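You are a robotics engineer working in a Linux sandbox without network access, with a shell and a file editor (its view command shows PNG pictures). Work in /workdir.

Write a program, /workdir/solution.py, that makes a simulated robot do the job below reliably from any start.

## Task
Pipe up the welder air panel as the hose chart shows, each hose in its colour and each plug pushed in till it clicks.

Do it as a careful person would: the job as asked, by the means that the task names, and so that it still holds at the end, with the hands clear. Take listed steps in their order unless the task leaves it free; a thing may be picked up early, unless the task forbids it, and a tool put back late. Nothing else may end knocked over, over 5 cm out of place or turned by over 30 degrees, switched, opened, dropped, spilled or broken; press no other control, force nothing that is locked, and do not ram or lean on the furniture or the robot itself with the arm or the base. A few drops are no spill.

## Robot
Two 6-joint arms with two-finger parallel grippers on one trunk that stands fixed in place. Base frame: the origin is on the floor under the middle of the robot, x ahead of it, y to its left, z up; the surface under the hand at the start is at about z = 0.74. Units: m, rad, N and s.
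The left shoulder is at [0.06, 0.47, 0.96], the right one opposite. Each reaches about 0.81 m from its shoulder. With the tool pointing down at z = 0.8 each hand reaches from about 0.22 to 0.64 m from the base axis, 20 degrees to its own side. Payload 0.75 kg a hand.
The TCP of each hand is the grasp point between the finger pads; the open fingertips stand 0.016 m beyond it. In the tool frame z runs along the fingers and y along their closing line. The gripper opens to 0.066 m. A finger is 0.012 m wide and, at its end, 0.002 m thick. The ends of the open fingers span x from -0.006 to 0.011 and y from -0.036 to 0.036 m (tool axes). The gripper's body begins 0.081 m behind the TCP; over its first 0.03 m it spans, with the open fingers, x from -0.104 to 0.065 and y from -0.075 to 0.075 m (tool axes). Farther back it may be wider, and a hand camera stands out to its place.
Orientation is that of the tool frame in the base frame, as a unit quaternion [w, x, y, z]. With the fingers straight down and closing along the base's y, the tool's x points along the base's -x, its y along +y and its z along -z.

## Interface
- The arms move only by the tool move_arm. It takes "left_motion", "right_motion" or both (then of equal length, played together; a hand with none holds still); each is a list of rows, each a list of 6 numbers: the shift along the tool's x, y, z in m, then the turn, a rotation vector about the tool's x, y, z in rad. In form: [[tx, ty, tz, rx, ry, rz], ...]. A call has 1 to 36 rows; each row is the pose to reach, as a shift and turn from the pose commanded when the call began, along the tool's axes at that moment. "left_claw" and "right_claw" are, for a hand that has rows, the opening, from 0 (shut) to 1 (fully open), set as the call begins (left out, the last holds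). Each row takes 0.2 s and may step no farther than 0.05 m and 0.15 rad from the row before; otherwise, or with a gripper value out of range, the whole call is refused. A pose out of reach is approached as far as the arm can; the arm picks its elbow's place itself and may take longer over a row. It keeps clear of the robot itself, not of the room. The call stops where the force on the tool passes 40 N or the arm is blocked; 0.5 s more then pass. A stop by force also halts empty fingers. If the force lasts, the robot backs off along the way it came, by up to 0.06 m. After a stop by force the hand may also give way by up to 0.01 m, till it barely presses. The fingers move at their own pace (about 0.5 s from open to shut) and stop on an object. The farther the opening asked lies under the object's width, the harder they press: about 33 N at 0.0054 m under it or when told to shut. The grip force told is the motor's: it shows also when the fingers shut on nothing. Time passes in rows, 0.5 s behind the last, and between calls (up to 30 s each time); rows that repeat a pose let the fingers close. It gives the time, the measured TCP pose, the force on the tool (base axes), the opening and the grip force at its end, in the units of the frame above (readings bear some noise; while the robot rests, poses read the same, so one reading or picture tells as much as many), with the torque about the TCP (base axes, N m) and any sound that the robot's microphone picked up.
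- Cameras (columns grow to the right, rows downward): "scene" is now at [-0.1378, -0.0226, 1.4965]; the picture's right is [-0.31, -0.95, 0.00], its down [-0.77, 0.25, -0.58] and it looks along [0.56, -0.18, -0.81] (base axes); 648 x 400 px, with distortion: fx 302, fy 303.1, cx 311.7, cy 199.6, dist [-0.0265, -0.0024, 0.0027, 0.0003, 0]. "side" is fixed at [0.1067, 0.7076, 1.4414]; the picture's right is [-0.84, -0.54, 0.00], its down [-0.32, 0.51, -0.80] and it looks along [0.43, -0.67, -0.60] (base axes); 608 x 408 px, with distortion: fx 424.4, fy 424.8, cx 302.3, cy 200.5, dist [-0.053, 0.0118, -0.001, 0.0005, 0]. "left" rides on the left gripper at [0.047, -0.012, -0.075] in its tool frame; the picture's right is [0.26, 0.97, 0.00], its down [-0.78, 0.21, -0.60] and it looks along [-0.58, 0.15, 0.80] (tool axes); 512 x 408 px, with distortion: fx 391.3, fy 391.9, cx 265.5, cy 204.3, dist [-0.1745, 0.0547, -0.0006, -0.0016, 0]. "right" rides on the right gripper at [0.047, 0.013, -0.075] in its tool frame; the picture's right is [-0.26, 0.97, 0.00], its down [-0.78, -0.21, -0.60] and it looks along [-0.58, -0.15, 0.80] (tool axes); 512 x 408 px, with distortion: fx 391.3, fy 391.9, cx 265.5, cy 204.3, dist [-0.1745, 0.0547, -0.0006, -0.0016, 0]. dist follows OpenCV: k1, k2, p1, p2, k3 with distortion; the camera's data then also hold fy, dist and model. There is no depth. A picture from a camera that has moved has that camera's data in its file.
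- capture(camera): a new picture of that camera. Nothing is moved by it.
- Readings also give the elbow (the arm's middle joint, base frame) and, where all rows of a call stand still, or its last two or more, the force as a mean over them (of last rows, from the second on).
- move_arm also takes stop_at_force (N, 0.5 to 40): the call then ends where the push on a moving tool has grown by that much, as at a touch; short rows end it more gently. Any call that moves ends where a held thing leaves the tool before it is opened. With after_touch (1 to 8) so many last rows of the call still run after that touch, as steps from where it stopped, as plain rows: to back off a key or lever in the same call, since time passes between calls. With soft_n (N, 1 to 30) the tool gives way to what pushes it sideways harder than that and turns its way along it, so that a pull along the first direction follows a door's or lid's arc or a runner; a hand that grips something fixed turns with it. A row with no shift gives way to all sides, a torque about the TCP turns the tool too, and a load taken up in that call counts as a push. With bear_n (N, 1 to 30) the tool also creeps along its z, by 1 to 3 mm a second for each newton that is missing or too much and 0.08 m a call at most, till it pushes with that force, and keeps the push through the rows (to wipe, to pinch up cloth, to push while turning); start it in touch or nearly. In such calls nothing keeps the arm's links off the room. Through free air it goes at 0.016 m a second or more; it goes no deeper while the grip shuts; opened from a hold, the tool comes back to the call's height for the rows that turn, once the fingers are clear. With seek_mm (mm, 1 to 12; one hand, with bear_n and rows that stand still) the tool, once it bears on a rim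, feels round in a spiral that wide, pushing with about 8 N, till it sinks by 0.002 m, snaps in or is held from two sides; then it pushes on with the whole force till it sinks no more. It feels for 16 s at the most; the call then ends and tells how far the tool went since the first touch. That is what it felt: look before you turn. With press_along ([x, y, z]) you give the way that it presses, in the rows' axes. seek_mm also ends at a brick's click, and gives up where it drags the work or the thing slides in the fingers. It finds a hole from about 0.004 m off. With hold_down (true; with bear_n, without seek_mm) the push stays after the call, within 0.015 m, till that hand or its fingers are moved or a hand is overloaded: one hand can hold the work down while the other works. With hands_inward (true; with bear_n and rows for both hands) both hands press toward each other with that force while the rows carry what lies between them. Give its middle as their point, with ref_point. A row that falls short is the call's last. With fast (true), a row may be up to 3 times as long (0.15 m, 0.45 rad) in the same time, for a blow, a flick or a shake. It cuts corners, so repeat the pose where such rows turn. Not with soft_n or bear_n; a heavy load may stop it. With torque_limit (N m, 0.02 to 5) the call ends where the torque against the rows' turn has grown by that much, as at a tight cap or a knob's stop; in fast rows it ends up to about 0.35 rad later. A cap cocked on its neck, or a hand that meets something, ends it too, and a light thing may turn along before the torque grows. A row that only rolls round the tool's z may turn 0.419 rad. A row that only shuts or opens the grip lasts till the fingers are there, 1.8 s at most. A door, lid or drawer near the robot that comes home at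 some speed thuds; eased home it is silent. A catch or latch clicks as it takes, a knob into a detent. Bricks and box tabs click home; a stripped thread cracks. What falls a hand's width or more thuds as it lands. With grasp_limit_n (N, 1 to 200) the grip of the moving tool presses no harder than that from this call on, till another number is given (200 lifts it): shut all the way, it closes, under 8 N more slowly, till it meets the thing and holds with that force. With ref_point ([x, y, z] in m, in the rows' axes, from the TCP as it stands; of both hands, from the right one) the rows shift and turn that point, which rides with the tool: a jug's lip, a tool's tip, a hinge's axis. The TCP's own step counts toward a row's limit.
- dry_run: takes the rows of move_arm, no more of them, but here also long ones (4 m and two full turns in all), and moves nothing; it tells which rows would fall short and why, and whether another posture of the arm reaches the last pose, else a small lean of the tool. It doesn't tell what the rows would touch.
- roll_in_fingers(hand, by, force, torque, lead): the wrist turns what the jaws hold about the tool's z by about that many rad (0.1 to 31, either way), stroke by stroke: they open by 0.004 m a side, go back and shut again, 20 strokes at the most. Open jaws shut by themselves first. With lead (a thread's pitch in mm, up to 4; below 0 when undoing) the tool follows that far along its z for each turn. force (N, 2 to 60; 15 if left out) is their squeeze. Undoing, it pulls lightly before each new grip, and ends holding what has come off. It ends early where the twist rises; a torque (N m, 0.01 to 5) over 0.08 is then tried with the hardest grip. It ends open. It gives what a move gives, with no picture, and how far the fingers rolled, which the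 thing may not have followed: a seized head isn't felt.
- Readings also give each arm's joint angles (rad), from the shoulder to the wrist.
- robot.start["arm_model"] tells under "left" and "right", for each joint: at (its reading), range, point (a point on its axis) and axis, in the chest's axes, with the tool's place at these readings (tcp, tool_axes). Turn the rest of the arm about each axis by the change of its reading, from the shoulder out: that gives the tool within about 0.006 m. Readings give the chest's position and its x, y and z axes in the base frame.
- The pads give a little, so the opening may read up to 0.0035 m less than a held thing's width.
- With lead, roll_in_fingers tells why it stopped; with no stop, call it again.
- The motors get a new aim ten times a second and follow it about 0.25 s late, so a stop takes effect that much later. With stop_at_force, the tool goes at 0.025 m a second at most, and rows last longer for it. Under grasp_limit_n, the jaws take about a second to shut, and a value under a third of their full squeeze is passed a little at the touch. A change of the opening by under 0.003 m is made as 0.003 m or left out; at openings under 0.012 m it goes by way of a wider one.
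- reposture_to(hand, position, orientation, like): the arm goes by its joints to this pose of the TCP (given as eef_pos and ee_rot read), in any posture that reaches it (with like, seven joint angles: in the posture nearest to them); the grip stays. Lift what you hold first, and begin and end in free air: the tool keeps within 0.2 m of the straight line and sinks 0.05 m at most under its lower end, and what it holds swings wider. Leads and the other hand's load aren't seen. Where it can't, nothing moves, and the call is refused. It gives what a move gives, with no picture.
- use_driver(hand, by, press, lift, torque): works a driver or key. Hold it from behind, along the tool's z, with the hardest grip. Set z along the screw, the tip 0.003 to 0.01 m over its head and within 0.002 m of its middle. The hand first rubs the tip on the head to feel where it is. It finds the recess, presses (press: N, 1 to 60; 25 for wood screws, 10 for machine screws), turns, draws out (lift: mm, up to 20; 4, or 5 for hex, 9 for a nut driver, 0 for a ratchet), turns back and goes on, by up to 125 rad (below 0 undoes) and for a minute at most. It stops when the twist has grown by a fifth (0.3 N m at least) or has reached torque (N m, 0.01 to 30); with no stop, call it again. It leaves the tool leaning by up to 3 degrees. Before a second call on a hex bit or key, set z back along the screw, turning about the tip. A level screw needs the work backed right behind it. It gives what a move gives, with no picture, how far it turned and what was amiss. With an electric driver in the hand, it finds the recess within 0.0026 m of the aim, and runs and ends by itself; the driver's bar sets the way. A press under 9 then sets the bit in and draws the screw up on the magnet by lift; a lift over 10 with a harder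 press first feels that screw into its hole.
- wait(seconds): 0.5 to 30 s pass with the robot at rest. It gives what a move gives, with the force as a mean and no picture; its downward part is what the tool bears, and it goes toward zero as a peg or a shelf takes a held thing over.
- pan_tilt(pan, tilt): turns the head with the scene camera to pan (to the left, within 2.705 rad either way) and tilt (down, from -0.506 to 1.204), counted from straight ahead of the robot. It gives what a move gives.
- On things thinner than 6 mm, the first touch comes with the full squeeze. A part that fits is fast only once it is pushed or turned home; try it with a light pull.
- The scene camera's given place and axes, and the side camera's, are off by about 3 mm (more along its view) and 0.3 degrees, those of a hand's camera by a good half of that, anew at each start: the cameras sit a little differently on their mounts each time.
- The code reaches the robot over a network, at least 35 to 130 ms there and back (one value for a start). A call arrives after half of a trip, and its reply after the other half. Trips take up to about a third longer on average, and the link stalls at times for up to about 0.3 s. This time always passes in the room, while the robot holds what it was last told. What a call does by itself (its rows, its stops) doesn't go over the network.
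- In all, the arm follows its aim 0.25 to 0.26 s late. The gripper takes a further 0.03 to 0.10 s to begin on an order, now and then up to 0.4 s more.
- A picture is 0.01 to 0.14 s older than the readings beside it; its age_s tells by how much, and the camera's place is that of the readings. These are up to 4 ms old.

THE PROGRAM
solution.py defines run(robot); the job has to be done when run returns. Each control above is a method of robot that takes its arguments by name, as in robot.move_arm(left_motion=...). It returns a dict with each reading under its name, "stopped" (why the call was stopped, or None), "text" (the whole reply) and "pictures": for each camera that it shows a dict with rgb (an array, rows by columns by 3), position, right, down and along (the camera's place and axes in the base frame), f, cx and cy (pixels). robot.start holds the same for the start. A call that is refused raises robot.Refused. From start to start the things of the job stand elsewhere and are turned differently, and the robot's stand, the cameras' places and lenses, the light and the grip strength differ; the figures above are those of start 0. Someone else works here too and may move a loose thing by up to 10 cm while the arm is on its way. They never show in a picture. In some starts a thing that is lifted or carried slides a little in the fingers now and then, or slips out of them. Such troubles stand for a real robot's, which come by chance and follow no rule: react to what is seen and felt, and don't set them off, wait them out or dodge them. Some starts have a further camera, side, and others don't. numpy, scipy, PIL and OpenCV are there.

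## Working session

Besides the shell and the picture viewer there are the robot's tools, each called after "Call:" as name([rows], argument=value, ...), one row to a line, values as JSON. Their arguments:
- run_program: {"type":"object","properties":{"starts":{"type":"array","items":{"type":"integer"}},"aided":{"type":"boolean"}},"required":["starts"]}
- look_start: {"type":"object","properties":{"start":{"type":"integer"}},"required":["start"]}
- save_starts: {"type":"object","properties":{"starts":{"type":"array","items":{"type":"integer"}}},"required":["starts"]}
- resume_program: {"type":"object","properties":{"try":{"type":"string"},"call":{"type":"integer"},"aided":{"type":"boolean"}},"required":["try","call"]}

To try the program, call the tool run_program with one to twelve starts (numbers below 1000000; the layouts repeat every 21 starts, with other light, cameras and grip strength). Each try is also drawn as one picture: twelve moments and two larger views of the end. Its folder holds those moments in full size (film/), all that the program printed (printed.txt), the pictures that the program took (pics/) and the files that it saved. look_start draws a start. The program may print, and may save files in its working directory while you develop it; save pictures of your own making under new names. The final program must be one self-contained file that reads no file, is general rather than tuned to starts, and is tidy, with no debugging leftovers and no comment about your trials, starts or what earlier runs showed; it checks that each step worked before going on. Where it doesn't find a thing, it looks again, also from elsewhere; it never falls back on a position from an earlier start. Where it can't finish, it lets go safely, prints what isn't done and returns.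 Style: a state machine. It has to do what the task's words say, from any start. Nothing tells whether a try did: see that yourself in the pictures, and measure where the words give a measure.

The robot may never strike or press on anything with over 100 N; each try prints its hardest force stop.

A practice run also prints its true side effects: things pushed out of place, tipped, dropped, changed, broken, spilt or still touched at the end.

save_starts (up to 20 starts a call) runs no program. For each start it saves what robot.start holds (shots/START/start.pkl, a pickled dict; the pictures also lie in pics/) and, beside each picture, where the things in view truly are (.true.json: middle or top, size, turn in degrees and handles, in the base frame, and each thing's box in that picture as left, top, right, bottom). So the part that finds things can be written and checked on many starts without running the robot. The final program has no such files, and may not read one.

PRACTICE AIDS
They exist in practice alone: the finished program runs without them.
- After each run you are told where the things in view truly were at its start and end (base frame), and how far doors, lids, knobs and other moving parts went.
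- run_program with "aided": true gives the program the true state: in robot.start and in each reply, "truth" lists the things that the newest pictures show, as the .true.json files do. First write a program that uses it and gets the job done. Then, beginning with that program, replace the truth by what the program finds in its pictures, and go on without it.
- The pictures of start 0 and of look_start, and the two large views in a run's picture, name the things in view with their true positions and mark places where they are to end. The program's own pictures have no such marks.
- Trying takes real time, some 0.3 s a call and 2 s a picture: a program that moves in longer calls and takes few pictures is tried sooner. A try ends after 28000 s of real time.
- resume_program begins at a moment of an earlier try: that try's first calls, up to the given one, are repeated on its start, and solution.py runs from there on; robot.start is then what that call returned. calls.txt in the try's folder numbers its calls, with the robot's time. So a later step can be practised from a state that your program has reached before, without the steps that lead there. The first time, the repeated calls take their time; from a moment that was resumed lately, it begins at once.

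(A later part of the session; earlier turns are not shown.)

```bash
cd /workdir; cat src/b_plug.py
```

```text
# ---------------------------------------------------------------- the plugs

def probe_table():
    """Points on and beside a plug as (along, lean, spread, sideways, part).

    A point lies at along + lean * c + spread * |c| on the axis, c being the cotangent of the
    angle between the axis and the line of sight.
    """
    rows = []
    for side in (-6, -3, 0, 3, 6):
        height = np.sqrt(64 - side ** 2)
        rows += [(-17.5 * (1 - f), height * f, -height * (1 - f), side, 0) for f in (0.1, 0.37, 0.63, 0.9)]
        rows += [(along, height, 0, side, 1) for along in (2, 5.5, 9)]
    for sign in (-1, 1):
        rows += [(along, 0, 0, 10 * sign, 2) for along in (-16, -11, -6, -1)]
        rows += [(along, 0, -3, 7.3 * sign, 3) for along in (-20.5, -24)]
        rows += [(along, 0, -3, 1.2 * sign, 4) for along in (-22, -26, -30)]
    rows = np.array(rows)
    return rows[:, :4].T * MM, rows[:, 4] == np.arange(5)[:, None]


PROBES, PROBE_PARTS = probe_table()

# A plug's radius along its axis, its rims as (along, radius, way out, kind, degrees between points),
# and the stations at which its flanks are sought.
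PROFILE = MM * np.array([[-34, -26.1, -26, -18.1, -18, -17, 11.5, 12, 12.1, 20, 22, 25, 27, 28],
                         [3, 3, 3.6, 5, 7, 8, 8, 7.6, 2.8, 2.8, 3.2, 3.1, 2.2, 0]])
RIMS = ((0, 8, 1, "seam", 9), (-17.4, 7.7, -1, "coloured", 10), (11.8, 7.8, 1, "steel", 12),
        (-18, 5.05, 1, "crease", 18), (-26, 3.5, 1, "crease", 24))
FLANKS = np.array([-30, -27.5, -24.5, -22, -19.5, -15, -12.5, -10, -7.5, -5, -2.5, 2, 4.5, 7, 9.5, 15, 22.5])


def plug_score(view, colour, seams, axes):
    """For each pose, how well the picture shows a plug there: 1 is a perfect match."""
    sight = unit(seams - view.eye)
    cosine = np.clip((sight * axes).sum(-1, keepdims=True), -0.95, 0.95)
    cot = cosine / np.sqrt(1 - cosine ** 2)
    along = PROBES[0] + PROBES[1] * cot + PROBES[2] * np.abs(cot)
    sideways = unit(np.cross(sight, axes))
    pixels = view.project(seams[:, None] + along[..., None] * axes[:, None] + PROBES[3][:, None] * sideways[:, None])
    seen = view.visible(pixels).astype(np.float32)
    values = sample(view.colour(colour), pixels)
    if colour == "black":
        sleeve = np.maximum(np.median(values[:, PROBE_PARTS[0]], axis=1, keepdims=True), 0.68)
        values = np.clip((values - sleeve + 0.22) / 0.18, 0, 1)
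    unseen = np.array([0.4, 0.6, 0.2, 0.2, 0.7], np.float32)
    share = ((values * seen) @ PROBE_PARTS.T + ((1 - seen) @ PROBE_PARTS.T) * unseen) / PROBE_PARTS.sum(1)
    return share @ [1.0, -0.6, -0.6, -0.25, 0.3] - 0.3


def climb(view, colour, build, values, spans, rounds=4):
    """Searches the parameters of build(values) -> (seams, axes) for the best plug_score."""
    draws = np.random.default_rng(0).uniform(-1, 1, (rounds, 300, len(values)))
    draws[:, 0] = 0
    for k in range(rounds):
        trials = values + draws[k] * spans * 0.55 ** k
        scores = plug_score(view, colour, *build(trials))
        values = trials[scores.argmax()]
    seams, axes = build(values[None])
    return Plug(colour, seams[0], axes[0], scores.max())


def pierces(starts, ways, sign):
    """Whether rays in a plug's own axes meet its body, ahead of their starts (sign 1) or behind (-1)."""
    steps = sign * np.arange(1, 50) * MM
    points = starts[:, None] + steps[:, None] * ways[:, None]
    radii = np.interp(points[..., 0], *PROFILE, left=0, right=0)
    return (np.hypot(points[..., 1], points[..., 2]) < radii - 0.15 * MM).any(1)


def outline(plug, eye):
    """The edges of a plug that the eye sees.

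    Gives points in the plug's own axes, the way across the edge at each, and whether its colour ends there.
    """
    eye = (eye - plug.seam) @ upright(plug.axis)
    forward, near = np.array([1.0, 0, 0]), unit(eye * [0, 1, 1])
    sideways = np.cross(forward, near)
    rows = []
    for along, radius, way, kind, step in RIMS:
        angles = np.radians(np.arange(-180, 180, step))[:, None]
        radial = np.cos(angles) * near + np.sin(angles) * sideways
        points = MM * (along * forward + radius * radial)
        across = unit(np.cross(np.cross(forward, radial), points - eye))
        across *= way * np.sign(across[:, :1])
        rows += [(point, out, kind) for point, out in zip(points, across) if abs(out[0]) > 0.15]
    for along in FLANKS * MM:
        radius = np.interp(along, *PROFILE)
        cosine = min(radius / np.hypot(*eye[1:]), 1)
        for sign in (-1, 1):
            out = cosine * near + sign * np.sqrt(1 - cosine ** 2) * sideways
            rows.append((along * forward + radius * out, out, "coloured" if along < 0 else "steel"))
    ball = (TIP - 3 * MM) * forward
    ahead = unit(np.cross(sideways, ball - eye))
    for angle in np.radians(np.arange(-75, 76, 15)):
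        out = np.cos(angle) * ahead * np.sign(ahead[0]) + np.sin(angle) * sideways
        rows.append((ball + 3 * MM * out, out, "steel"))
    points, across, kinds = (np.array(column) for column in zip(*rows))
    beside = points + 0.5 * MM * across * np.isin(kinds, ("coloured", "steel"))[:, None]
    sight = unit(points - eye)
    free = ~pierces(beside, sight, 1) | np.isin(kinds, ("seam", "crease"))
    kept = free & ~pierces(beside, sight, -1)
    return points[kept], across[kept], np.isin(kinds[kept], ("coloured", "seam"))


def fit_plug(view, plug, axes, middle, slack, reaches=(2.5, 1.8, 1.2, 0.8)):
    """Fits a plug's outline to the picture's edges; its score tells the share of them that is found.

    The plug is expected at middle, pointing along the first of axes; slack tells how far off it may
    be along the three axes and in its turn about the second and third.
    """
    def build(values):
        return Plug(plug.colour, middle + axes @ values[:3], axes @ heading(values[4], values[3]))

    local = axes.T @ plug.axis
    values = np.append(axes.T @ (plug.seam - middle), [np.arcsin(local[2]), np.arctan2(local[1], local[0])])
    pixel = np.linalg.norm(plug.seam - view.eye) / view.focal[0]
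    for reach in reaches:
        now = build(values)
        body, across, coloured = outline(now, view.eye)
        frame = pose(upright(now.axis), now.seam)
        starts = view.project(place(frame, body))
        normals = unit(view.project(place(frame, body + MM * across)) - starts)
        span = reach * MM / pixel + 1
        steps = np.arange(-span - 2, span + 2.01, 0.5)
        pixels = starts[:, None] + steps[:, None] * normals[:, None]
        rgb = ndimage.gaussian_filter1d(sample(view.smooth, pixels), 1.4, axis=1, order=1)
        strength = np.linalg.norm(rgb, axis=2)
        share = sample(view.colour(plug.colour), pixels)
        drop = np.clip(np.roll(share, 4, 1) - np.roll(share, -4, 1), 0, 0.5) * 2
        strength[coloured] *= (0.1 + drop)[coloured]
        best = (strength * np.exp(-0.5 * (steps / span) ** 2))[:, 4:-4].argmax(1) + 4
        rows = np.arange(len(body))
        peak = strength[rows[:, None], best[:, None] + np.arange(-2, 3)] ** 2
        offsets = steps[best] + 0.5 * (peak @ np.arange(-2, 3)) / (peak.sum(1) + 1e-12)
        seen = view.visible(starts) & view.visible(starts + 3 * normals)
        weights = seen * np.minimum(strength[rows, best] / np.where(coloured, 0.02, 0.012), 1)

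        def misses(trial):
            moved = build(trial)
            spin = turn(np.cross(now.axis, moved.axis)) @ frame[:3, :3]
            return ((view.project(moved.seam + body @ spin.T) - starts) * normals).sum(1) - offsets

        slopes, first = jacobian(misses, values), values
        for _ in range(6):
            miss = slopes @ (values - first) - offsets
            trust = weights / (1 + (miss / (0.5 + 0.2 * reach * MM / pixel)) ** 2) ** 2
            pull = 1 / np.array(slack) ** 2 / (1 + (values / slack / 2) ** 2)
            values = values - np.linalg.solve((slopes.T * trust) @ slopes + np.diag(pull),
                                              slopes.T @ (trust * miss) + pull * values)
    plug = build(values)
    plug.score = np.sum(np.sqrt(weights) / (1 + (miss / (0.8 + 0.15 * MM / pixel)) ** 4)) / max(seen.sum(), 30)
    return plug


def fit_held(view, expected):
    """The plug between the fingers, in tool axes; expected is about where it should be."""
    guess, axes = expected.moved(view.tool), view.tool[:3, :3] @ expected.axes()
    starts = [guess]
    for pitch in np.radians(np.arange(-27, 28, 9)):
        def build(trials):
            return guess.seam + trials @ axes.T, np.tile(axes @ heading(0, pitch), (len(trials), 1))

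        starts.append(climb(view, expected.colour, build, np.zeros(3), [10 * MM, 3 * MM, 6 * MM]))
    for _ in range(3):
        fits = [fit_plug(view, start, axes, guess.seam, [5 * MM, 1.5 * MM, 3 * MM, 0.15, 0.02]) for start in starts]
        best = max(fits, key=lambda plug: plug.score - 0.15 * np.linalg.norm(plug.axis - guess.axis))
        if best.score > 0.76:
            break
        sight = unit(best.seam - view.eye)
        starts = [best] + [Plug(best.colour, best.seam + depth * MM * sight, turn(pitch * axes[:, 1]) @ best.axis)
                           for depth in (-8, -3, 3, 8) for pitch in (-0.1, 0, 0.1)]
    return best.moved(np.linalg.inv(view.tool))


def sleeve_spots(view, colour, panel):
    """Points over the bench that are well inside a patch of this colour, as the middle of a sleeve is."""
    inside = cv2.morphologyEx((view.colour(colour) > 0.5).astype(np.uint8), cv2.MORPH_CLOSE, np.ones((3, 3), np.uint8))
    depth = cv2.distanceTransform(inside, cv2.DIST_L2, 5) * view.open
    grid = np.mgrid[-0.42:-0.005:4 * MM, -0.76:0.76:4 * MM, -PORT_HEIGHT:0].reshape(3, -1).T
    spots = place(panel.frame, grid + PLUG_RADIUS * UP)
    distances = np.linalg.norm(spots - view.eye, axis=1)
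    thickness = sample(depth, view.project(spots)) * distances / view.focal[0]
    return spots[(thickness > 3.5 * MM) & (distances < 0.6)]


def fit_lying(view, plug):
    """Fits a plug that is expected to lie on the bench about here; its score is for edges and colours together."""
    middle = np.append(plug.seam[:2], REST_Z)
    plug = fit_plug(view, plug, upright(unit(plug.axis * [1, 1, 0])), middle, [0.02, 0.02, 1.5 * MM, 0.06, 0.3])
    plug.score = 0.65 * plug.score + 0.35 * plug_score(view, plug.colour, plug.seam[None], plug.axis[None])[0]
    return plug


def refit(view, plug):
    """The best fit close to a guess."""
    shifts = MM * np.array([(0, 0, 0), (-4, 0, 0), (4, 0, 0), (0, -3, 0), (0, 3, 0), (-3, 0, 4), (3, 0, 4)])
    fits = [fit_lying(view, plug.moved(pose(position=shift))) for shift in shifts @ upright(plug.axis).T]
    return max(fits, key=lambda fit: fit.score)


def guess_plugs(view, colour, panel):
    """Rough poses of plugs on the bench, from the patches of their colour."""
    spots, yaws = sleeve_spots(view, colour, panel), np.radians(np.arange(0, 360, 15))
    if len(spots) == 0:
        return
    scores = np.array([plug_score(view, colour, spots - SLEEVE_END / 2 * axis, axis[None]) for axis in heading(yaws)])
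    for _ in range(14):
        way, best = np.unravel_index(scores.argmax(), scores.shape)
        if scores[way, best] < 0.15:
            return
        ground, ray = spots[best], unit(spots[best] - view.eye)
        scores[np.ix_(np.cos(yaws - yaws[way]) > 0, np.linalg.norm(spots - ground, axis=1) < 13 * MM)] = 0

        def build(trials):
            axes = heading(trials[:, 3], trials[:, 4])
            middles = ground + np.outer(trials[:, 2] / ray[2], ray) + trials[:, :2] @ np.eye(3)[:2]
            return middles - SLEEVE_END / 2 * axes, axes

        for spans in ([4 * MM, 4 * MM, 0, 0.25, 0], [4 * MM, 4 * MM, 9 * MM, 0.25, 0.2]):
            yield climb(view, colour, build, np.array([0, 0, 0, yaws[way], 0]), spans)


def distinct(plugs, likeness):
    """The plugs, best first, without those that lie in the place of a better one and point at least this much alike."""
    kept = []
    for plug in sorted(plugs, key=lambda plug: -plug.score):
        if all(np.linalg.norm(plug.at(-9 * MM) - other.at(-9 * MM)) > 13 * MM or plug.axis @ other.axis < likeness
               for other in kept):
            kept.append(plug)
    return kept


def find_plugs(view, colour, panel, hints=()):
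    """The loose plugs of this colour that the picture shows, the surest first; hints are where some were before.

    A plug counts for more, the better a hose is seen to run from its boot.
    """
    plugs = [fit_lying(view, guess) for guess in guess_plugs(view, colour, panel) if guess.score > 0.25]
    plugs += [refit(view, hint) for hint in hints if view.visible(view.project(hint.seam))]
    plugs = distinct([plug for plug in plugs if plug.score > 0.42], 0.5)
    plugs = [refit(view, plug) if plug.score < 0.72 else plug for plug in plugs]
    for plug in plugs:
        strand = trace_hose([view], plug, 0.048)
        plug.score += np.clip(np.mean((strand[:, 4] - 0.45) * view.visible(view.project(strand[:, :3]))) / 2, -0.1, 0.08)
    return [plug for plug in distinct(plugs, -1) if plug.score > (0.6 if colour == "black" else 0.55)
            and panel.local(np.array([plug.at(TIP), plug.at(-0.04)]))[:, 0].max() < 14 * MM]


def find_in_port(view, colour, panel, port):
    """The plug of this colour that sticks in a port, however deep, or None."""
    home, axes = panel.seated(colour, port), panel.frame[:3, :3]
    if not view.visible(view.project(home.seam)):
        return None

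    def build(trials):
        return home.seam + trials @ axes.T, np.tile(home.axis, (len(trials), 1))

    starts = [climb(view, colour, build, np.array([-4 * MM, 0, 0]), [9 * MM, 4 * MM, 2 * MM])]
    starts += [Plug(colour, home.at(along * MM), home.axis) for along in (0, -4, -8)]
    plug = max((fit_plug(view, start, axes, home.seam, [0.01, 3 * MM, 1.5 * MM, 0.03, 0.03]) for start in starts),
               key=lambda fit: fit.score)
    depth, sideways, rise = (plug.seam - home.seam) @ axes
    plausible = -SEATED_DEPTH < depth < 4 * MM and np.hypot(sideways, rise) < 3.5 * MM
    tinted = colour == "black" or plug_score(view, colour, plug.seam[None], plug.axis[None])[0] > 0.25
    return plug if plausible and tinted and plug.score > 0.5 else None


def ridge(views, colour, points, yaws):
    """How well the pictures show a hose that runs through each of these points with its heading."""
    offsets = np.array([0, 1.5, -1.5, 6.5, -6.5])[:, None, None] * MM * heading(yaws + np.pi / 2)
    total, count = 0.0015, 0.01
    for view in views:
        pixels = view.project(points + offsets)
        shades, seen = sample(view.colour(colour), pixels), view.visible(pixels[0])
        total, count = total + seen * (shades[:3].mean(0) - 0.4 * shades[3:].sum(0)), count + seen
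    return total / count


def trace_hose(views, plug, length):
    """Follows the hose this far from a plug's boot, over the bench or sagging from a port.

    Gives a row for each step: the point, the heading toward the plug, and how well the hose shows there.
    """
    start, floor = plug.at(BOOT_END), TABLE_Z + HOSE_RADIUS
    rise = start[2] - floor
    reach, climbs = 0.2 if rise > 0.027 else 0.04, (0, -2, 2) if len(views) > 1 else (0,)
    bends, climbs = np.array(list(itertools.product((0, -0.06, 0.06, -0.14, 0.14, -0.24, 0.24, -0.36, 0.36), climbs))).T
    sags = np.diff(rise * np.maximum(1 - (np.arange(length / HOSE_STEP + 0.5) * HOSE_STEP / reach) ** 2, 0))
    paths, scores = np.array([[[*start, np.arctan2(plug.axis[1], plug.axis[0]), 1]]]), np.zeros(1)
    for sag, stiffness in zip(sags, np.interp(np.arange(len(sags)) * HOSE_STEP, (0.1, 0.14), (9, 2))):
        yaws = (paths[:, -1, 3, None] + bends).ravel()
        points = np.repeat(paths[:, -1, :3], len(bends), axis=0) - HOSE_STEP * heading(yaws)
        points[:, 2] = np.maximum(points[:, 2] + sag + np.tile(climbs * MM, len(paths)), floor)
        shown = ridge(views, plug.colour, points, yaws)
        trials = (scores[:, None] - stiffness * bends ** 2 - 0.04 * climbs ** 2).ravel() + shown
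        order = np.argsort(-trials)
        cells = np.round(np.column_stack([points[order] / [2 * MM, 2 * MM, 4 * MM], yaws[order] / 0.1]))
        kept = order[np.sort(np.unique(cells, axis=0, return_index=True)[1])[:300]]
        rows = np.column_stack([points, yaws, shown])[kept]
        paths, scores = np.concatenate([paths[kept // len(bends)], rows[:, None]], axis=1), trials[kept]
    return paths[0, 1:]


def find_strands(views, panel, centre, colours):
    """Spots low over the bench around centre at which all pictures that show them have a hose of one of these colours."""
    grid = np.mgrid[-0.14:0.06:4 * MM, -0.1:0.1:4 * MM, HOSE_RADIUS:0.018:5 * MM].reshape(3, -1).T
    spots = grid + np.append(centre[:2], TABLE_Z)
    shown, agreed = np.zeros(len(spots), bool), {colour: np.ones(len(spots), bool) for colour in colours}
    for view in views:
        pixels = view.project(spots)
        behind = view.eye + (spots - view.eye) * (view.eye[2] - TABLE_Z) / np.maximum(view.eye[2] - spots[:, 2:], MM)
        seen = view.visible(pixels) & (panel.local(behind)[:, 0] < -8 * MM)
        shown |= seen
        tinted = np.max([view.colour(colour) for colour in COLOURS if colour != "black"], axis=0)
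        shadows = ndimage.maximum_filter(tinted, int(14 * MM * view.focal[0] / np.linalg.norm(view.eye - centre)))
        for colour in colours:
            shade = view.colour(colour) - (0.06 + shadows if colour == "black" else 0)
            agreed[colour] &= ~seen | (sample(ndimage.maximum_filter(shade, 3), pixels) > 0.6)
    return spots[shown & (sum(agreed.values()) > 0)]


def find_stray(view, colour, panel):
    """Where the picture shows a hose of this colour on the bench to the panel's sides, as rows of point and heading."""
    corners = itertools.product((0, PANEL_DEPTH), (-PANEL_END, PANEL_END), (-PORT_HEIGHT, PANEL_TOP - PORT_HEIGHT))
    view = copy.deepcopy(view)
    view.hide(place(panel.frame, list(corners)), 2)
    grid = np.mgrid[-0.3:0.26:2 * MM, -BENCH_END:BENCH_END:2 * MM, -PORT_HEIGHT:0].reshape(3, -1).T
    spots = place(panel.frame, grid[np.abs(grid[:, 1]) > PANEL_END] + HOSE_RADIUS * UP)
    spots = spots[sample(view.colour(colour) * view.open, view.project(spots)) > 0.6]
    yaws = np.radians(np.arange(0, 180, 12))
    shown = np.array([np.min([ridge([view], colour, spots + along * MM * heading(yaw), np.full(len(spots), yaw))
                              for along in (-8, -4, 0, 4, 8)], axis=0) for yaw in yaws])
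    rows = []
    while shown.max(initial=0) > 0.62:
        way, best = np.unravel_index(shown.argmax(), shown.shape)
        rows.append([*spots[best], yaws[way]])
        shown[:, np.linalg.norm(spots - spots[best], axis=1) < 12 * MM] = 0
    return np.reshape(rows, (-1, 4))
```

```bash
cd /workdir; cat src/a_base.py; cat dev/lib.py dev/sh.py dev/mkres.py dev/t.sh
```

```text
"""Pipes up the welder air panel as its hose chart shows.

The head camera finds the panel and reads the chart. The hand cameras find the plugs, and the
blue rings of the ports serve to calibrate each arm's joint readings while it works.
"""
import contextlib
import copy
import enum
import functools
import itertools
import typing

import cv2
import numpy as np
from scipy import ndimage
from scipy.linalg import block_diag
from scipy.optimize import linear_sum_assignment
from scipy.spatial.distance import cdist
from scipy.spatial.transform import Rotation

MM = 0.001
AHEAD, LEFT, UP = np.eye(3)
HANDS = ("left", "right")
COLOURS = ("red", "blue", "yellow", "green", "black")

# The bench and the panel's make: ports per block from left to right, and their spacing.
TABLE_Z = 0.74
BLOCKS = (2, 3, 1, 4, 1, 3, 2)
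PORT_PITCH, BLOCK_PITCH, PORT_HEIGHT = 42 * MM, 54 * MM, 50 * MM
RING_RADIUS, RING_INSIDE = 10.5 * MM, 6.05 * MM
# How high and deep the panel is, and how far it and the bench reach to each side of its middle.
PANEL_TOP, PANEL_DEPTH, PANEL_END, BENCH_END = 0.14, 0.08, 0.4, 0.7

# A plug, along its axis from the seam between the coloured sleeve and the steel barrel.
PLUG_RADIUS = 8 * MM
BOOT_END, SLEEVE_END, BARREL_END, TIP = -26 * MM, -18 * MM, 12 * MM, 28 * MM
REST_Z, SEATED_DEPTH = TABLE_Z + PLUG_RADIUS, TIP - BARREL_END

# A hose's length from seam to seam, its radius, and the step in which it is traced.
HOSE_LENGTH, HOSE_RADIUS, HOSE_STEP = 0.4, 3 * MM, 6 * MM

# The hull of one finger in tool axes, with y counted outward from its pad.
FINGER = MM * np.array([[7, 0, 17], [7, 1.5, 17], [-3, 0, 16.5], [-22, 5, -50], [-22, 30, -50],
                        [20, 30, -50], [15, 3, -50]])
FULL_OPENING = 66 * MM

# How many setbacks it takes until a plug is given up, and how many seconds until the whole job is.
PATIENCE, TIME_ALLOWED = 22, 3600


class Trouble(Exception):
    """A step did not work out."""


# ---------------------------------------------------------------- geometry

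def unit(v):
    return v / np.maximum(np.linalg.norm(v, axis=-1, keepdims=True), 1e-12)


def turn(vector):
    return cv2.Rodrigues(np.array(vector, float))[0]


def turn_vector(matrix):
    return Rotation.from_matrix(matrix).as_rotvec()


def pose(rotation=np.eye(3), position=(0, 0, 0)):
    result = np.eye(4)
    result[:3, :3], result[:3, 3] = rotation, position
    return result


def place(frame, points):
    return np.asarray(points, float) @ frame[:3, :3].T + frame[:3, 3]


def shifted(frame, shift):
    return pose(frame[:3, :3], frame[:3, 3] + shift)


def between(first, second, share):
    spin = turn_vector(first[:3, :3].T @ second[:3, :3])
    return pose(first[:3, :3] @ turn(spin * share), first[:3, 3] + share * (second - first)[:3, 3])


def heading(yaw, pitch=0.0):
    yaw, pitch = np.broadcast_arrays(yaw, pitch)
    return np.stack([np.cos(yaw) * np.cos(pitch), np.sin(yaw) * np.cos(pitch), np.sin(pitch)], -1)


def upright(axis):
    """The axes (forward, left, up) of a thing that points along axis."""
    left = unit(np.cross(UP, axis))
    return np.column_stack([axis, left, np.cross(axis, left)])


def sample(image, pixels):
    """Bilinear samples of an image at pixels of any shape (..., 2)."""
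    flat = pixels.reshape(-1, 2).astype(np.float32)
    count = len(flat)
    grid = np.resize(flat, (count // 512 + 1, 512, 2))
    values = cv2.remap(image, grid, None, cv2.INTER_LINEAR, borderMode=cv2.BORDER_REPLICATE)
    return values.reshape((-1,) + image.shape[2:])[:count].reshape(pixels.shape[:-1] + image.shape[2:])


class Plug:
    """Where a plug is: its seam and the way that it points."""

    def __init__(self, colour, seam, axis, score=0.0):
        self.colour, self.seam, self.axis, self.score = colour, np.array(seam), unit(np.array(axis)), score

    def at(self, along):
        return self.seam + along * self.axis

    def axes(self):
        """Its axes (forward, left, up), with left as near to y as can be."""
        up = unit(np.cross(self.axis, [0, 1, 0]))
        return np.column_stack([self.axis, np.cross(up, self.axis), up])

    def moved(self, frame):
        return Plug(self.colour, place(frame, self.seam), frame[:3, :3] @ self.axis, self.score)

    def hulls(self):
        """Corners of three convex bodies that make it up: the nipple, the body and the boot."""
        angles = np.arange(8) * np.pi / 4
        circle = np.column_stack([np.cos(angles), np.sin(angles)]) @ upright(self.axis)[:, 1:].T
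        parts = ((BARREL_END, TIP, 3.5 * MM), (SLEEVE_END, BARREL_END, 8.5 * MM), (-45 * MM, SLEEVE_END, 5 * MM))
        return [np.vstack([self.at(first) + radius * circle, self.at(last) + radius * circle])
                for first, last, radius in parts]


class Panel:
    """The row of ports; its frame has x into the ports, y to the left and z up."""

    STEPS = [step for size in BLOCKS for step in [BLOCK_PITCH] + [PORT_PITCH] * (size - 1)]
    SIDEWAYS = np.cumsum(STEPS).mean() - np.cumsum(STEPS)

    def __init__(self, x, y, yaw, z):
        self.frame = pose(turn(UP * yaw), (x, y, z))
        self.inward, self.left = self.frame[:3, 0], self.frame[:3, 1]
        self.middle = self.frame[:3, 3]
        self.ports = self.middle + self.SIDEWAYS[:, None] * self.left

    def local(self, points):
        return (points - self.middle) @ self.frame[:3, :3]

    def depth(self, plug, port):
        """How deep the plug's tip is in this port; below 0 if it is anywhere else."""
        depth, *beside = self.local(plug.at(TIP)) - self.local(self.ports[port])
        return depth if np.hypot(*beside) < 5 * MM else -np.inf

    def seated(self, colour, port):
        """The plug as it sits when it is home in this port."""
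        return Plug(colour, self.ports[port] - BARREL_END * self.inward, self.inward)


# ---------------------------------------------------------------- pictures

class View:
    """A picture, its camera, and per colour a map of how much each pixel has it."""

    def __init__(self, picture):
        self.rgb = np.asarray(picture["rgb"], np.float32) / 255
        self.smooth = cv2.GaussianBlur(self.rgb, (0, 0), 0.6)
        axes = np.column_stack([picture["right"], picture["down"], picture["along"]])
        self.frame = pose(Rotation.from_matrix(axes).as_matrix(), picture["position"])
        self.focal = np.array([picture["f"], picture.get("fy", picture["f"])], float)
        self.centre = np.array([picture["cx"], picture["cy"]], float)
        self.lens = np.array(picture.get("dist", np.zeros(5)), float)
        self.size = np.array(self.rgb.shape[1::-1])
        self.open = np.ones(self.rgb.shape[:2], np.float32)
        self.open[[0, 1, -2, -1]] = self.open[:, [0, 1, -2, -1]] = 0
        self.maps = {}

    @property
    def eye(self):
        return self.frame[:3, 3]

    def distort(self, x, y):
        k1, k2, p1, p2, k3 = self.lens
        r2 = np.minimum(x * x + y * y, 2.0)
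        scale = 1 + r2 * (k1 + r2 * (k2 + r2 * k3))
        return (x * scale + 2 * p1 * x * y + p2 * (r2 + 2 * x * x),
                y * scale + p1 * (r2 + 2 * y * y) + 2 * p2 * x * y)

    def project(self, points, frame=None):
        frame = self.frame if frame is None else frame
        seen = (points - frame[:3, 3]) @ frame[:3, :3]
        depth = np.maximum(seen[..., 2], 1e-3)
        x, y = np.clip(seen[..., 0] / depth, -3, 3), np.clip(seen[..., 1] / depth, -3, 3)
        return np.stack(self.distort(x, y), -1) * self.focal + self.centre

    def rays(self, pixels):
        wanted = (np.asarray(pixels, float) - self.centre) / self.focal
        ideal = wanted.copy()
        for _ in range(8):
            ideal += wanted - np.stack(self.distort(ideal[..., 0], ideal[..., 1]), -1)
        return unit(np.concatenate([ideal, np.ones_like(ideal[..., :1])], -1)) @ self.frame[:3, :3].T

    def on_plane(self, pixels, point, normal):
        rays = self.rays(pixels)
        return self.eye + rays * (((point - self.eye) @ normal) / (rays @ normal))[..., None]

    def visible(self, pixels):
        return sample(self.open, pixels) > 0.99

    def hide(self, points, margin):
        """Blanks out the convex body with these corners, grown by margin pixels."""
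        pairs = np.array(list(itertools.combinations(points, 2)))
        edges = pairs[:, :1] + np.linspace(0, 1, 9)[:, None] * (pairs[:, 1:] - pairs[:, :1])
        hull = cv2.convexHull(self.project(edges.reshape(-1, 3)).astype(np.int32))
        cv2.fillConvexPoly(self.open, hull, 0)
        cv2.polylines(self.open, [hull], True, 0, 2 * margin + 1)

    def colour(self, name):
        """From 0 to 1, how surely each pixel has this hose colour."""
        if name not in self.maps:
            self.maps[name] = np.clip(self.blackness() if name == "black" else self.tint(name), 0, 1).astype(np.float32)
        return self.maps[name]

    def tint(self, name):
        red, green, blue = np.moveaxis(self.smooth, -1, 0)
        lead, low, high = {"red": (red - np.maximum(green, blue), 0.22, 0.52),
                           "blue": (blue - np.maximum(red, green), 0.12, 0.38),
                           "green": (green - np.maximum(red, blue), 0.08, 0.32),
                           "yellow": (np.minimum(red, green) - blue, 0.22, 0.43)}[name]
        return (lead / (self.smooth.max(-1) + 0.03) - low) / (high - low)

    def blackness(self):
        """Dark and grey, unlike a shadow, which has the bench's hue; thin highlights are smoothed over."""
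        level = self.smooth.mean(-1)
        hue = self.smooth / (level[..., None] + 0.03)
        hue -= hue.mean(-1, keepdims=True)
        grey = np.median(hue[level < np.percentile(level, 12)], axis=0)
        tinge = np.linalg.norm(cv2.GaussianBlur(hue, (0, 0), 1.0) - grey, axis=-1)
        width = 1 + 2 * int(1.5 * MM * self.focal[0] / max(self.eye[2] - TABLE_Z, 0.1))
        level = cv2.morphologyEx(level, cv2.MORPH_OPEN, cv2.getStructuringElement(cv2.MORPH_ELLIPSE, (width, width)))
        return (1 - level / np.percentile(level, 88) - 2 * np.maximum(tinge - 0.03, 0)) / 0.9


import sys,glob,pickle,time,json
sys.path.insert(0,'/workdir/dev')
import importlib.util
open('/workdir/dev/_core.py','w').write(''.join(open(f).read() for f in sorted(glob.glob('/workdir/src/[a-z]_*.py'))))
from _core import *
from mont import mont
np.set_printoptions(precision=4,suppress=True,linewidth=170)
def loadlog(d): return pickle.load(open(('/workdir/runs/'+d if '/' not in d else d)+'/log.pkl','rb'))
def pic(entry,c=None):
    ps=entry[2]['pictures']; c=c or list(ps)[0]; p=dict(ps[c])
    p['rgb']=cv2.imdecode(np.frombuffer(p['rgb'],np.uint8),1); return p
class Fake:
    def __init__(s,start): s.start=start
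def bgr(view): return np.ascontiguousarray((view.rgb[...,::-1]*255).astype(np.uint8))
def draw(im,view,plug,k=1,text=None):
    pts,_,c=outline(plug,view.eye); pts=place(pose(upright(plug.axis),plug.seam),pts)
    for u,cc in zip(view.project(pts),c): cv2.circle(im,tuple(np.round(((u+.5)*k-.5)*8).astype(int)),8,(255,0,255) if cc else (255,255,0),-1,cv2.LINE_AA,3)
    cv2.putText(im,text or '%.2f'%plug.score,tuple((view.project(plug.seam)*k+[15,0]).astype(int)),0,0.5,(0,0,255),1)
def tplugs(truth):
    out=[]
    for t in truth:
        if 'plug' in t['name']:
            a=heading(np.radians(t['yaw']+90),np.radians(90-t['tilt'])); out.append(Plug(t['name'].split()[0],np.array(t['centre'])-0.001*a,a))
    return out
def views(run):
    V=pickle.load(open('/workdir/runs/%s/views.pkl'%run,'rb'))
    class D(dict):
        def __getitem__(s,i):
            import copy; v=copy.copy(dict.__getitem__(s,i)); v.rgb=v.rgb.astype(np.float32)/255; v.smooth=cv2.GaussianBlur(v.rgb,(0,0),0.6); v.open=v.open.astype(np.float32); v.maps={}; return v
    return D(V)
def crop(view,centre,half=(70,95),k=3):
    c=np.round(centre).astype(int); im=(np.clip(view.rgb[...,::-1]*1.3,0,1)**0.75*255).astype(np.uint8)
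    im=cv2.copyMakeBorder(im,200,200,200,200,0)[c[1]+200-half[1]:c[1]+200+half[1],c[0]+200-half[0]:c[0]+200+half[0]]
    im=cv2.resize(im,None,fx=k,fy=k,interpolation=cv2.INTER_CUBIC); o=c-np.array(half)
    def dot(us,col,r=8):
        for u in np.reshape(us,(-1,2)): cv2.circle(im,tuple(np.round(((u-o+.5)*k-.5)*8).astype(int).tolist()),r,col,-1,cv2.LINE_AA,3)
    return im,dot

def overlay(v,p,half=(60,85),k=3,text=''):
    im,dot=crop(v,v.project(p.at(-0.004)),half,k); pts,_,cc=outline(p,v.eye); u=v.project(place(pose(upright(p.axis),p.seam),pts)); vis=v.visible(u)
    dot(u[vis&cc],(255,0,255),10); dot(u[vis&~cc],(255,255,0),10); dot(u[~vis],(0,0,255),6); cv2.putText(im,text,(3,16),0,0.55,(0,255,255),2); return im

def views(run):
    return pickle.load(open('/workdir/runs/%s/views.pkl'%run,'rb'))
_LOGS={}
def getview(run,i,hide=True):
    if run not in _LOGS: _LOGS[run]=(loadlog(run),views(run))
    L,V=_LOGS[run]; d=V[i]; v=View(pic(L[i])); v.frame,v.tool,v.rings=d['frame'],d['tool'],[]; panel=Panel(*d['panel'])
    for side in (-1,1): v.hide(place(v.tool,(FINGER+[0,d['gap']/2,0])*[1,side,1]),4)
    if hide:
        for c,p in d['seated']:
            for corners in panel.seated(c,p).hulls(): v.hide(corners,1)
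    return v,panel,d
def noted(run,colour=None):
    import re
    out=[]; i=None
    for l in open('/workdir/runs/%s/trace.txt'%run):
        m=re.match(r'\s+#(\d+) look',l)
        if m: i=int(m.group(1))
        m=re.match(r'\s+(\*?)(\d+) (\w+) \[(\S+) (\S+) (\S+)\]/(\S+)/(\S+) s(\S+)',l)
        if m and colour in (None,m.group(3)): out.append((i,m.group(3),np.array([float(m.group(k)) for k in (4,5,6)]),float(m.group(7)),float(m.group(8)),float(m.group(9))))
    return out
def asplug(panel,c,loc,yaw,pitch): return Plug(c,place(panel.frame,loc*MM-[0,0,PORT_HEIGHT]),heading(np.radians(yaw),np.radians(pitch)))
from lib import *
run=sys.argv[1]; L=loadlog(run); ims=[]
for i in map(int,sys.argv[3:]):
    p=pic(L[i]); im=np.ascontiguousarray(p['rgb'][::-1,::-1,::-1]) if list(L[i][2]['pictures'])[0]!='scene' else np.ascontiguousarray(p['rgb'][...,::-1])
    im=cv2.resize(im,(410,326),interpolation=cv2.INTER_AREA); cv2.putText(im,'#%d'%i,(5,20),0,0.7,(0,0,255),2); ims.append(im)
c=int(sys.argv[2])
while len(ims)%c: ims.append(ims[0]*0)
cv2.imwrite('/workdir/pics/a.png',np.vstack([np.hstack(ims[k:k+c]) for k in range(0,len(ims),c)]))
from lib import *
import base64,zlib
run,call=sys.argv[1],int(sys.argv[2]); body=sys.argv[3]
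L=loadlog(run); V=views(run); st=dict(L[0][2]); st['pictures']={c:dict(p,rgb=np.zeros((8,8,3),np.uint8).tolist()) for c,p in st['pictures'].items()}
st=json.loads(json.dumps(st,default=lambda a:np.asarray(a).tolist()))
d=V[max(i for i in V if i<=call)]
open('/workdir/dev/xr.py','w').write('''
_ST=%r
_init=Job.__init__
def _ini(j,robot):
    now=robot.start; robot.start=_ST; _init(j,robot)
    for a in j.arms: a.take(now); a.aim=a.resting(a.joints)
Job.__init__=_ini
def _read(j):
    _REC.job=j
    j.calibration=Calibration(np.zeros(4)); j.calibration.state=np.array(%r); j.calibration.spread*=0.05
    for a in j.arms: a.calibration=j.calibration
    for colour,ports in (('blue',(0,3)),('red',(1,2)),('yellow',(4,7)),('black',(5,6)),('green',(8,10)),('yellow',(9,11)),('red',(12,15)),('blue',(13,14))):
        a,b=(End(colour,p,j.panel) for p in ports); a.partner,b.partner=b,a; j.ends+=[a,b]
    E={e.port:e for e in j.ends}; j.arm=j.arms[HANDS.index(%r)]
    for c,p in %r:
        E[p].seated=E[p].clicked=True; E[p].lost=False; E[p].plug=j.panel.seated(c,p); j.entered.add(p)
    def put(p,x,y,yaw=0): E[p].plug=lying(j.panel,E[p].colour,x*MM,y*MM,np.radians(yaw)); E[p].lost=False
%s
Job.read=_read
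'''%(st,d['state'].tolist(),d['hand'],[(c,int(p)) for c,p in d['seated']],'\n'.join('    '+l for l in body.split('\n'))))
#!/bin/bash
python tr.py "$@" | sed 's/\]o0/]/; s/ \[[0-9]* [a-z]* [-0-9.]* s[0-9.]*\]//g' | cut -c1-150
```

```bash
cd /workdir/dev; ./t.sh 031_start136 | head -40; python sh.py 031_start136 2 8 10 38 40
```

```text
blue0 t=45 #21 l 0.00 c0.6 at [-131 292 8]/15/4 s0.90 leash 85 >[-140 448 8] g3.3
red12 t=79 #40 r 0.00 c0.0 at [-129 -170 7]/35/2 s1.01 leash 103 >[-140 -488 8] g4.6 <#49   heard: thud>
yellow7 t=117 #61 l 0.00 c0.0 at [-101 168 7]/-30/-0 s0.97 leash 97 >[-140 248 8] g4.6
black5 t=148 #80 l 0.25 c1.2 at [-45 -25 7]/-2/0 s0.96 leash 103 >[-140 168 8] g5.0
green10 t=186 #101 r 0.65 c0.2 at [-84 30 7]/12/1 s0.97 >[-72 12 8] g14.7 {-0.3,-0.8>17.0 f32/19!}
green8 t=220 #132 r 0.65 r-0.06 c1.1 at [-58 -8 7]/36/1 s0.97 g14.9 {0.4,0.3>16.4 f32/15!}
black6 t=263 #164 l 0.55 c1.1 at [-134 171 7]/11/1 s0.74 >[-48 163 8] g14.7 {0.4,-1.3>17.4 f32/17!}
black5 t=300 #196 l 0.55 c0.0 at [-109 205 6]/57/2 s0.85 g14.9 {0.1,-0.6>18.5 f50/17 STOP!}
 !t=371 #255 seek: the plug was not found x46
blue13 t=2652 #1612 r b-1 0.75 c3.5 at [-78 -357 7]/10/1 s0.91 >[-48 -355 6] g14.7 {0.2,-0.0>15.7 f24/12!}
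blue14 t=2688 #1642 r 0.55 c0.9 at [-71 -433 8]/-41/1 s0.97 g14.5 {1.6,0.9>15.9 f32/13!}
yellow4 t=2726 #1671 l 0.55 o21 c3.3 at [-131 251 7]/10/1 s1.00 >[-40 261 6]o1 g14.5 {-0.0,-0.6>17.3 f32/15!}
yellow7 t=2759 #1700 l 0.55 r-0.12 c1.7 at [-76 293 7]/42/1 s0.99 g14.5 {0.2,0.4>17.1 f32/15 STOP!}
```

View /workdir/pics/a.png

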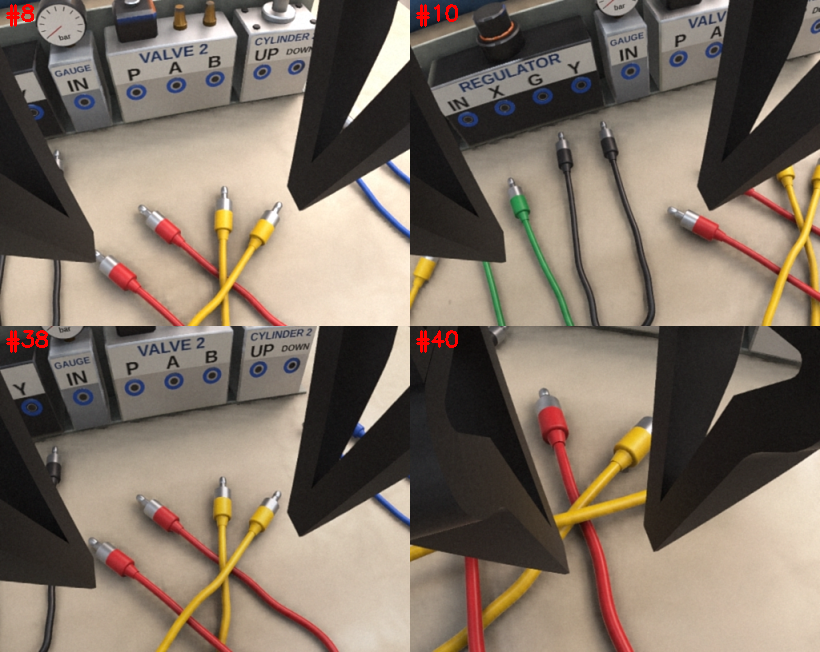

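```bash
cd /workdir; grep -n "yellow" runs/031_start134/trace.txt | cut -c1-170 | awk 'NR<=400' | sed -n '1,75p'
```

```text
16:       9 yellow [-196 -218 8]/32/1 s1.00  
17:       11 yellow [-171 -259 8]/33/4 s0.74  
20:       4 yellow [-161 104 7]/11/-0 s0.91  
21:       9 yellow [-195 -218 8]/33/2 s0.84  
22:       11 yellow [-170 -260 8]/34/1 s0.57  
34:       4 yellow [-160 104 8]/13/0 s0.91  
35:       7 yellow [-169 152 8]/14/-0 s0.94  
40:       4 yellow [-160 104 8]/12/0 s0.96  
41:       7 yellow [-170 152 8]/16/-14 s0.88  
53:       9 yellow [-196 -219 8]/31/1 s1.00  
54:       11 yellow [-172 -259 8]/32/3 s0.75  
81:FIND yellow4 t=70 #36 
85:      *4 yellow [-160 103 8]/12/1 s0.98  
86:       7 yellow [-169 150 8]/14/-1 s0.97  
91:PLAN yellow4 t=77 #38 
92:APPROACH yellow4 t=77 #38 
95:      *4 yellow [-160 102 7]/11/-2 s0.97  
96:GRASP yellow4 t=83 #40 r b1 tilt 0.00 roll 0.00 skew 0.0 open 27 cost 0.0 at [-160 102 7]/11/-2 s0.97 leash 97 land [-140 -88 8]/-1/0 s0.00 over 0
105:RELAY yellow4 t=92 #48 
110:FIND yellow4 t=104 #52 
113:      *4 yellow [-136 -119 8]/18/3 s0.99  
114:       7 yellow [-142 -98 8]/7/2 s0.98  
115:       9 yellow [-196 -223 8]/28/0 s0.86  
125:       4 yellow [-136 -119 8]/17/0 s0.67  
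126:       9 yellow [-196 -223 8]/28/3 s0.80  
154:       9 yellow [-196 -222 7]/27/1 s0.89  
159:       7 yellow [-142 -97 7]/6/1 s0.78  
186:       4 yellow [-111 -154 8]/2/3 s0.93  
187:       9 yellow [-196 -222 8]/30/4 s0.95  
188:       11 yellow [-175 -254 8]/35/3 s0.93  
407:       4 yellow [-110 -155 8]/-1/-1 s0.72  
408:       7 yellow [-126 -79 8]/16/3 s0.93  
459:       4 yellow [-111 -153 8]/4/0 s0.78  
460:       7 yellow [-126 -79 8]/15/1 s0.92  
473:       4 yellow [-111 -154 8]/3/3 s0.84  
474:       7 yellow [-126 -79 8]/16/3 s0.95  
516:FIND yellow7 t=460 #296 
519:       4 yellow [-111 -155 8]/3/3 s0.93  
520:      *7 yellow [-125 -79 7]/15/3 s0.97  
521:       9 yellow [-195 -223 7]/28/2 s1.03  
522:       11 yellow [-174 -255 8]/33/1 s0.91  
525:PLAN yellow7 t=463 #298 
526:APPROACH yellow7 t=463 #298 
529:       4 yellow [-82 -166 -4]/8/2 s0.78  
530:      *7 yellow [-125 -79 8]/14/1 s0.95  
531:       9 yellow [-110 -154 8]/2/0 s0.77  
532:GRASP yellow7 t=470 #300 r b1 tilt 0.65 roll -0.06 skew 0.0 open 27 cost 1.2 at [-125 -79 8]/14/1 s0.95 land [-63 -99 8]/-39/0 s0.00 over 1
540:CARRY yellow7 t=478 #308 
543:ALIGN yellow7 t=481 #310 roll 0.00
545:align, yellow plug for port 8: the hand did not arrive
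546:RECOVER yellow7 t=483 #311 
547:SET_DOWN yellow7 t=483 #311 
554:FIND yellow9 t=491 #315 
557:       4 yellow [-104 -146 8]/-5/3 s0.97  
558:       7 yellow [-98 -82 7]/2/4 s0.98  
559:      *9 yellow [-196 -222 8]/29/1 s0.98  
560:       11 yellow [-174 -254 8]/35/2 s0.92  
564:FIND yellow7 t=494 #317 
567:       4 yellow [-104 -146 8]/-1/1 s0.94  
568:      *7 yellow [-98 -83 7]/2/4 s0.97  
569:       9 yellow [-195 -222 8]/29/1 s0.96  
570:       11 yellow [-174 -255 7]/34/1 s0.84  
573:PLAN yellow7 t=498 #319 
574:APPROACH yellow7 t=498 #319 
577:       4 yellow [-104 -147 8]/-5/-0 s0.83  
578:      *7 yellow [-99 -83 8]/1/3 s0.93  
579:GRASP yellow7 t=505 #321 r b1 tilt 0.65 roll 0.00 skew 0.0 open 27 cost 0.2 at [-99 -83 8]/1/3 s0.93 land [-63 -99 8]/-39/0 s0.00 over 1
588:CARRY yellow7 t=514 #330 
591:ALIGN yellow7 t=518 #332 roll 0.00
599:INSERT yellow7 t=524 #339 
604:PUSH yellow7 t=527 #343 
607:RELEASE yellow7 t=529 #344 
612:FIND yellow4 t=532 #347 
615:      *4 yellow [-85 -144 8]/-53/1 s0.99  
619:PLAN yellow4 t=534 #349 
```

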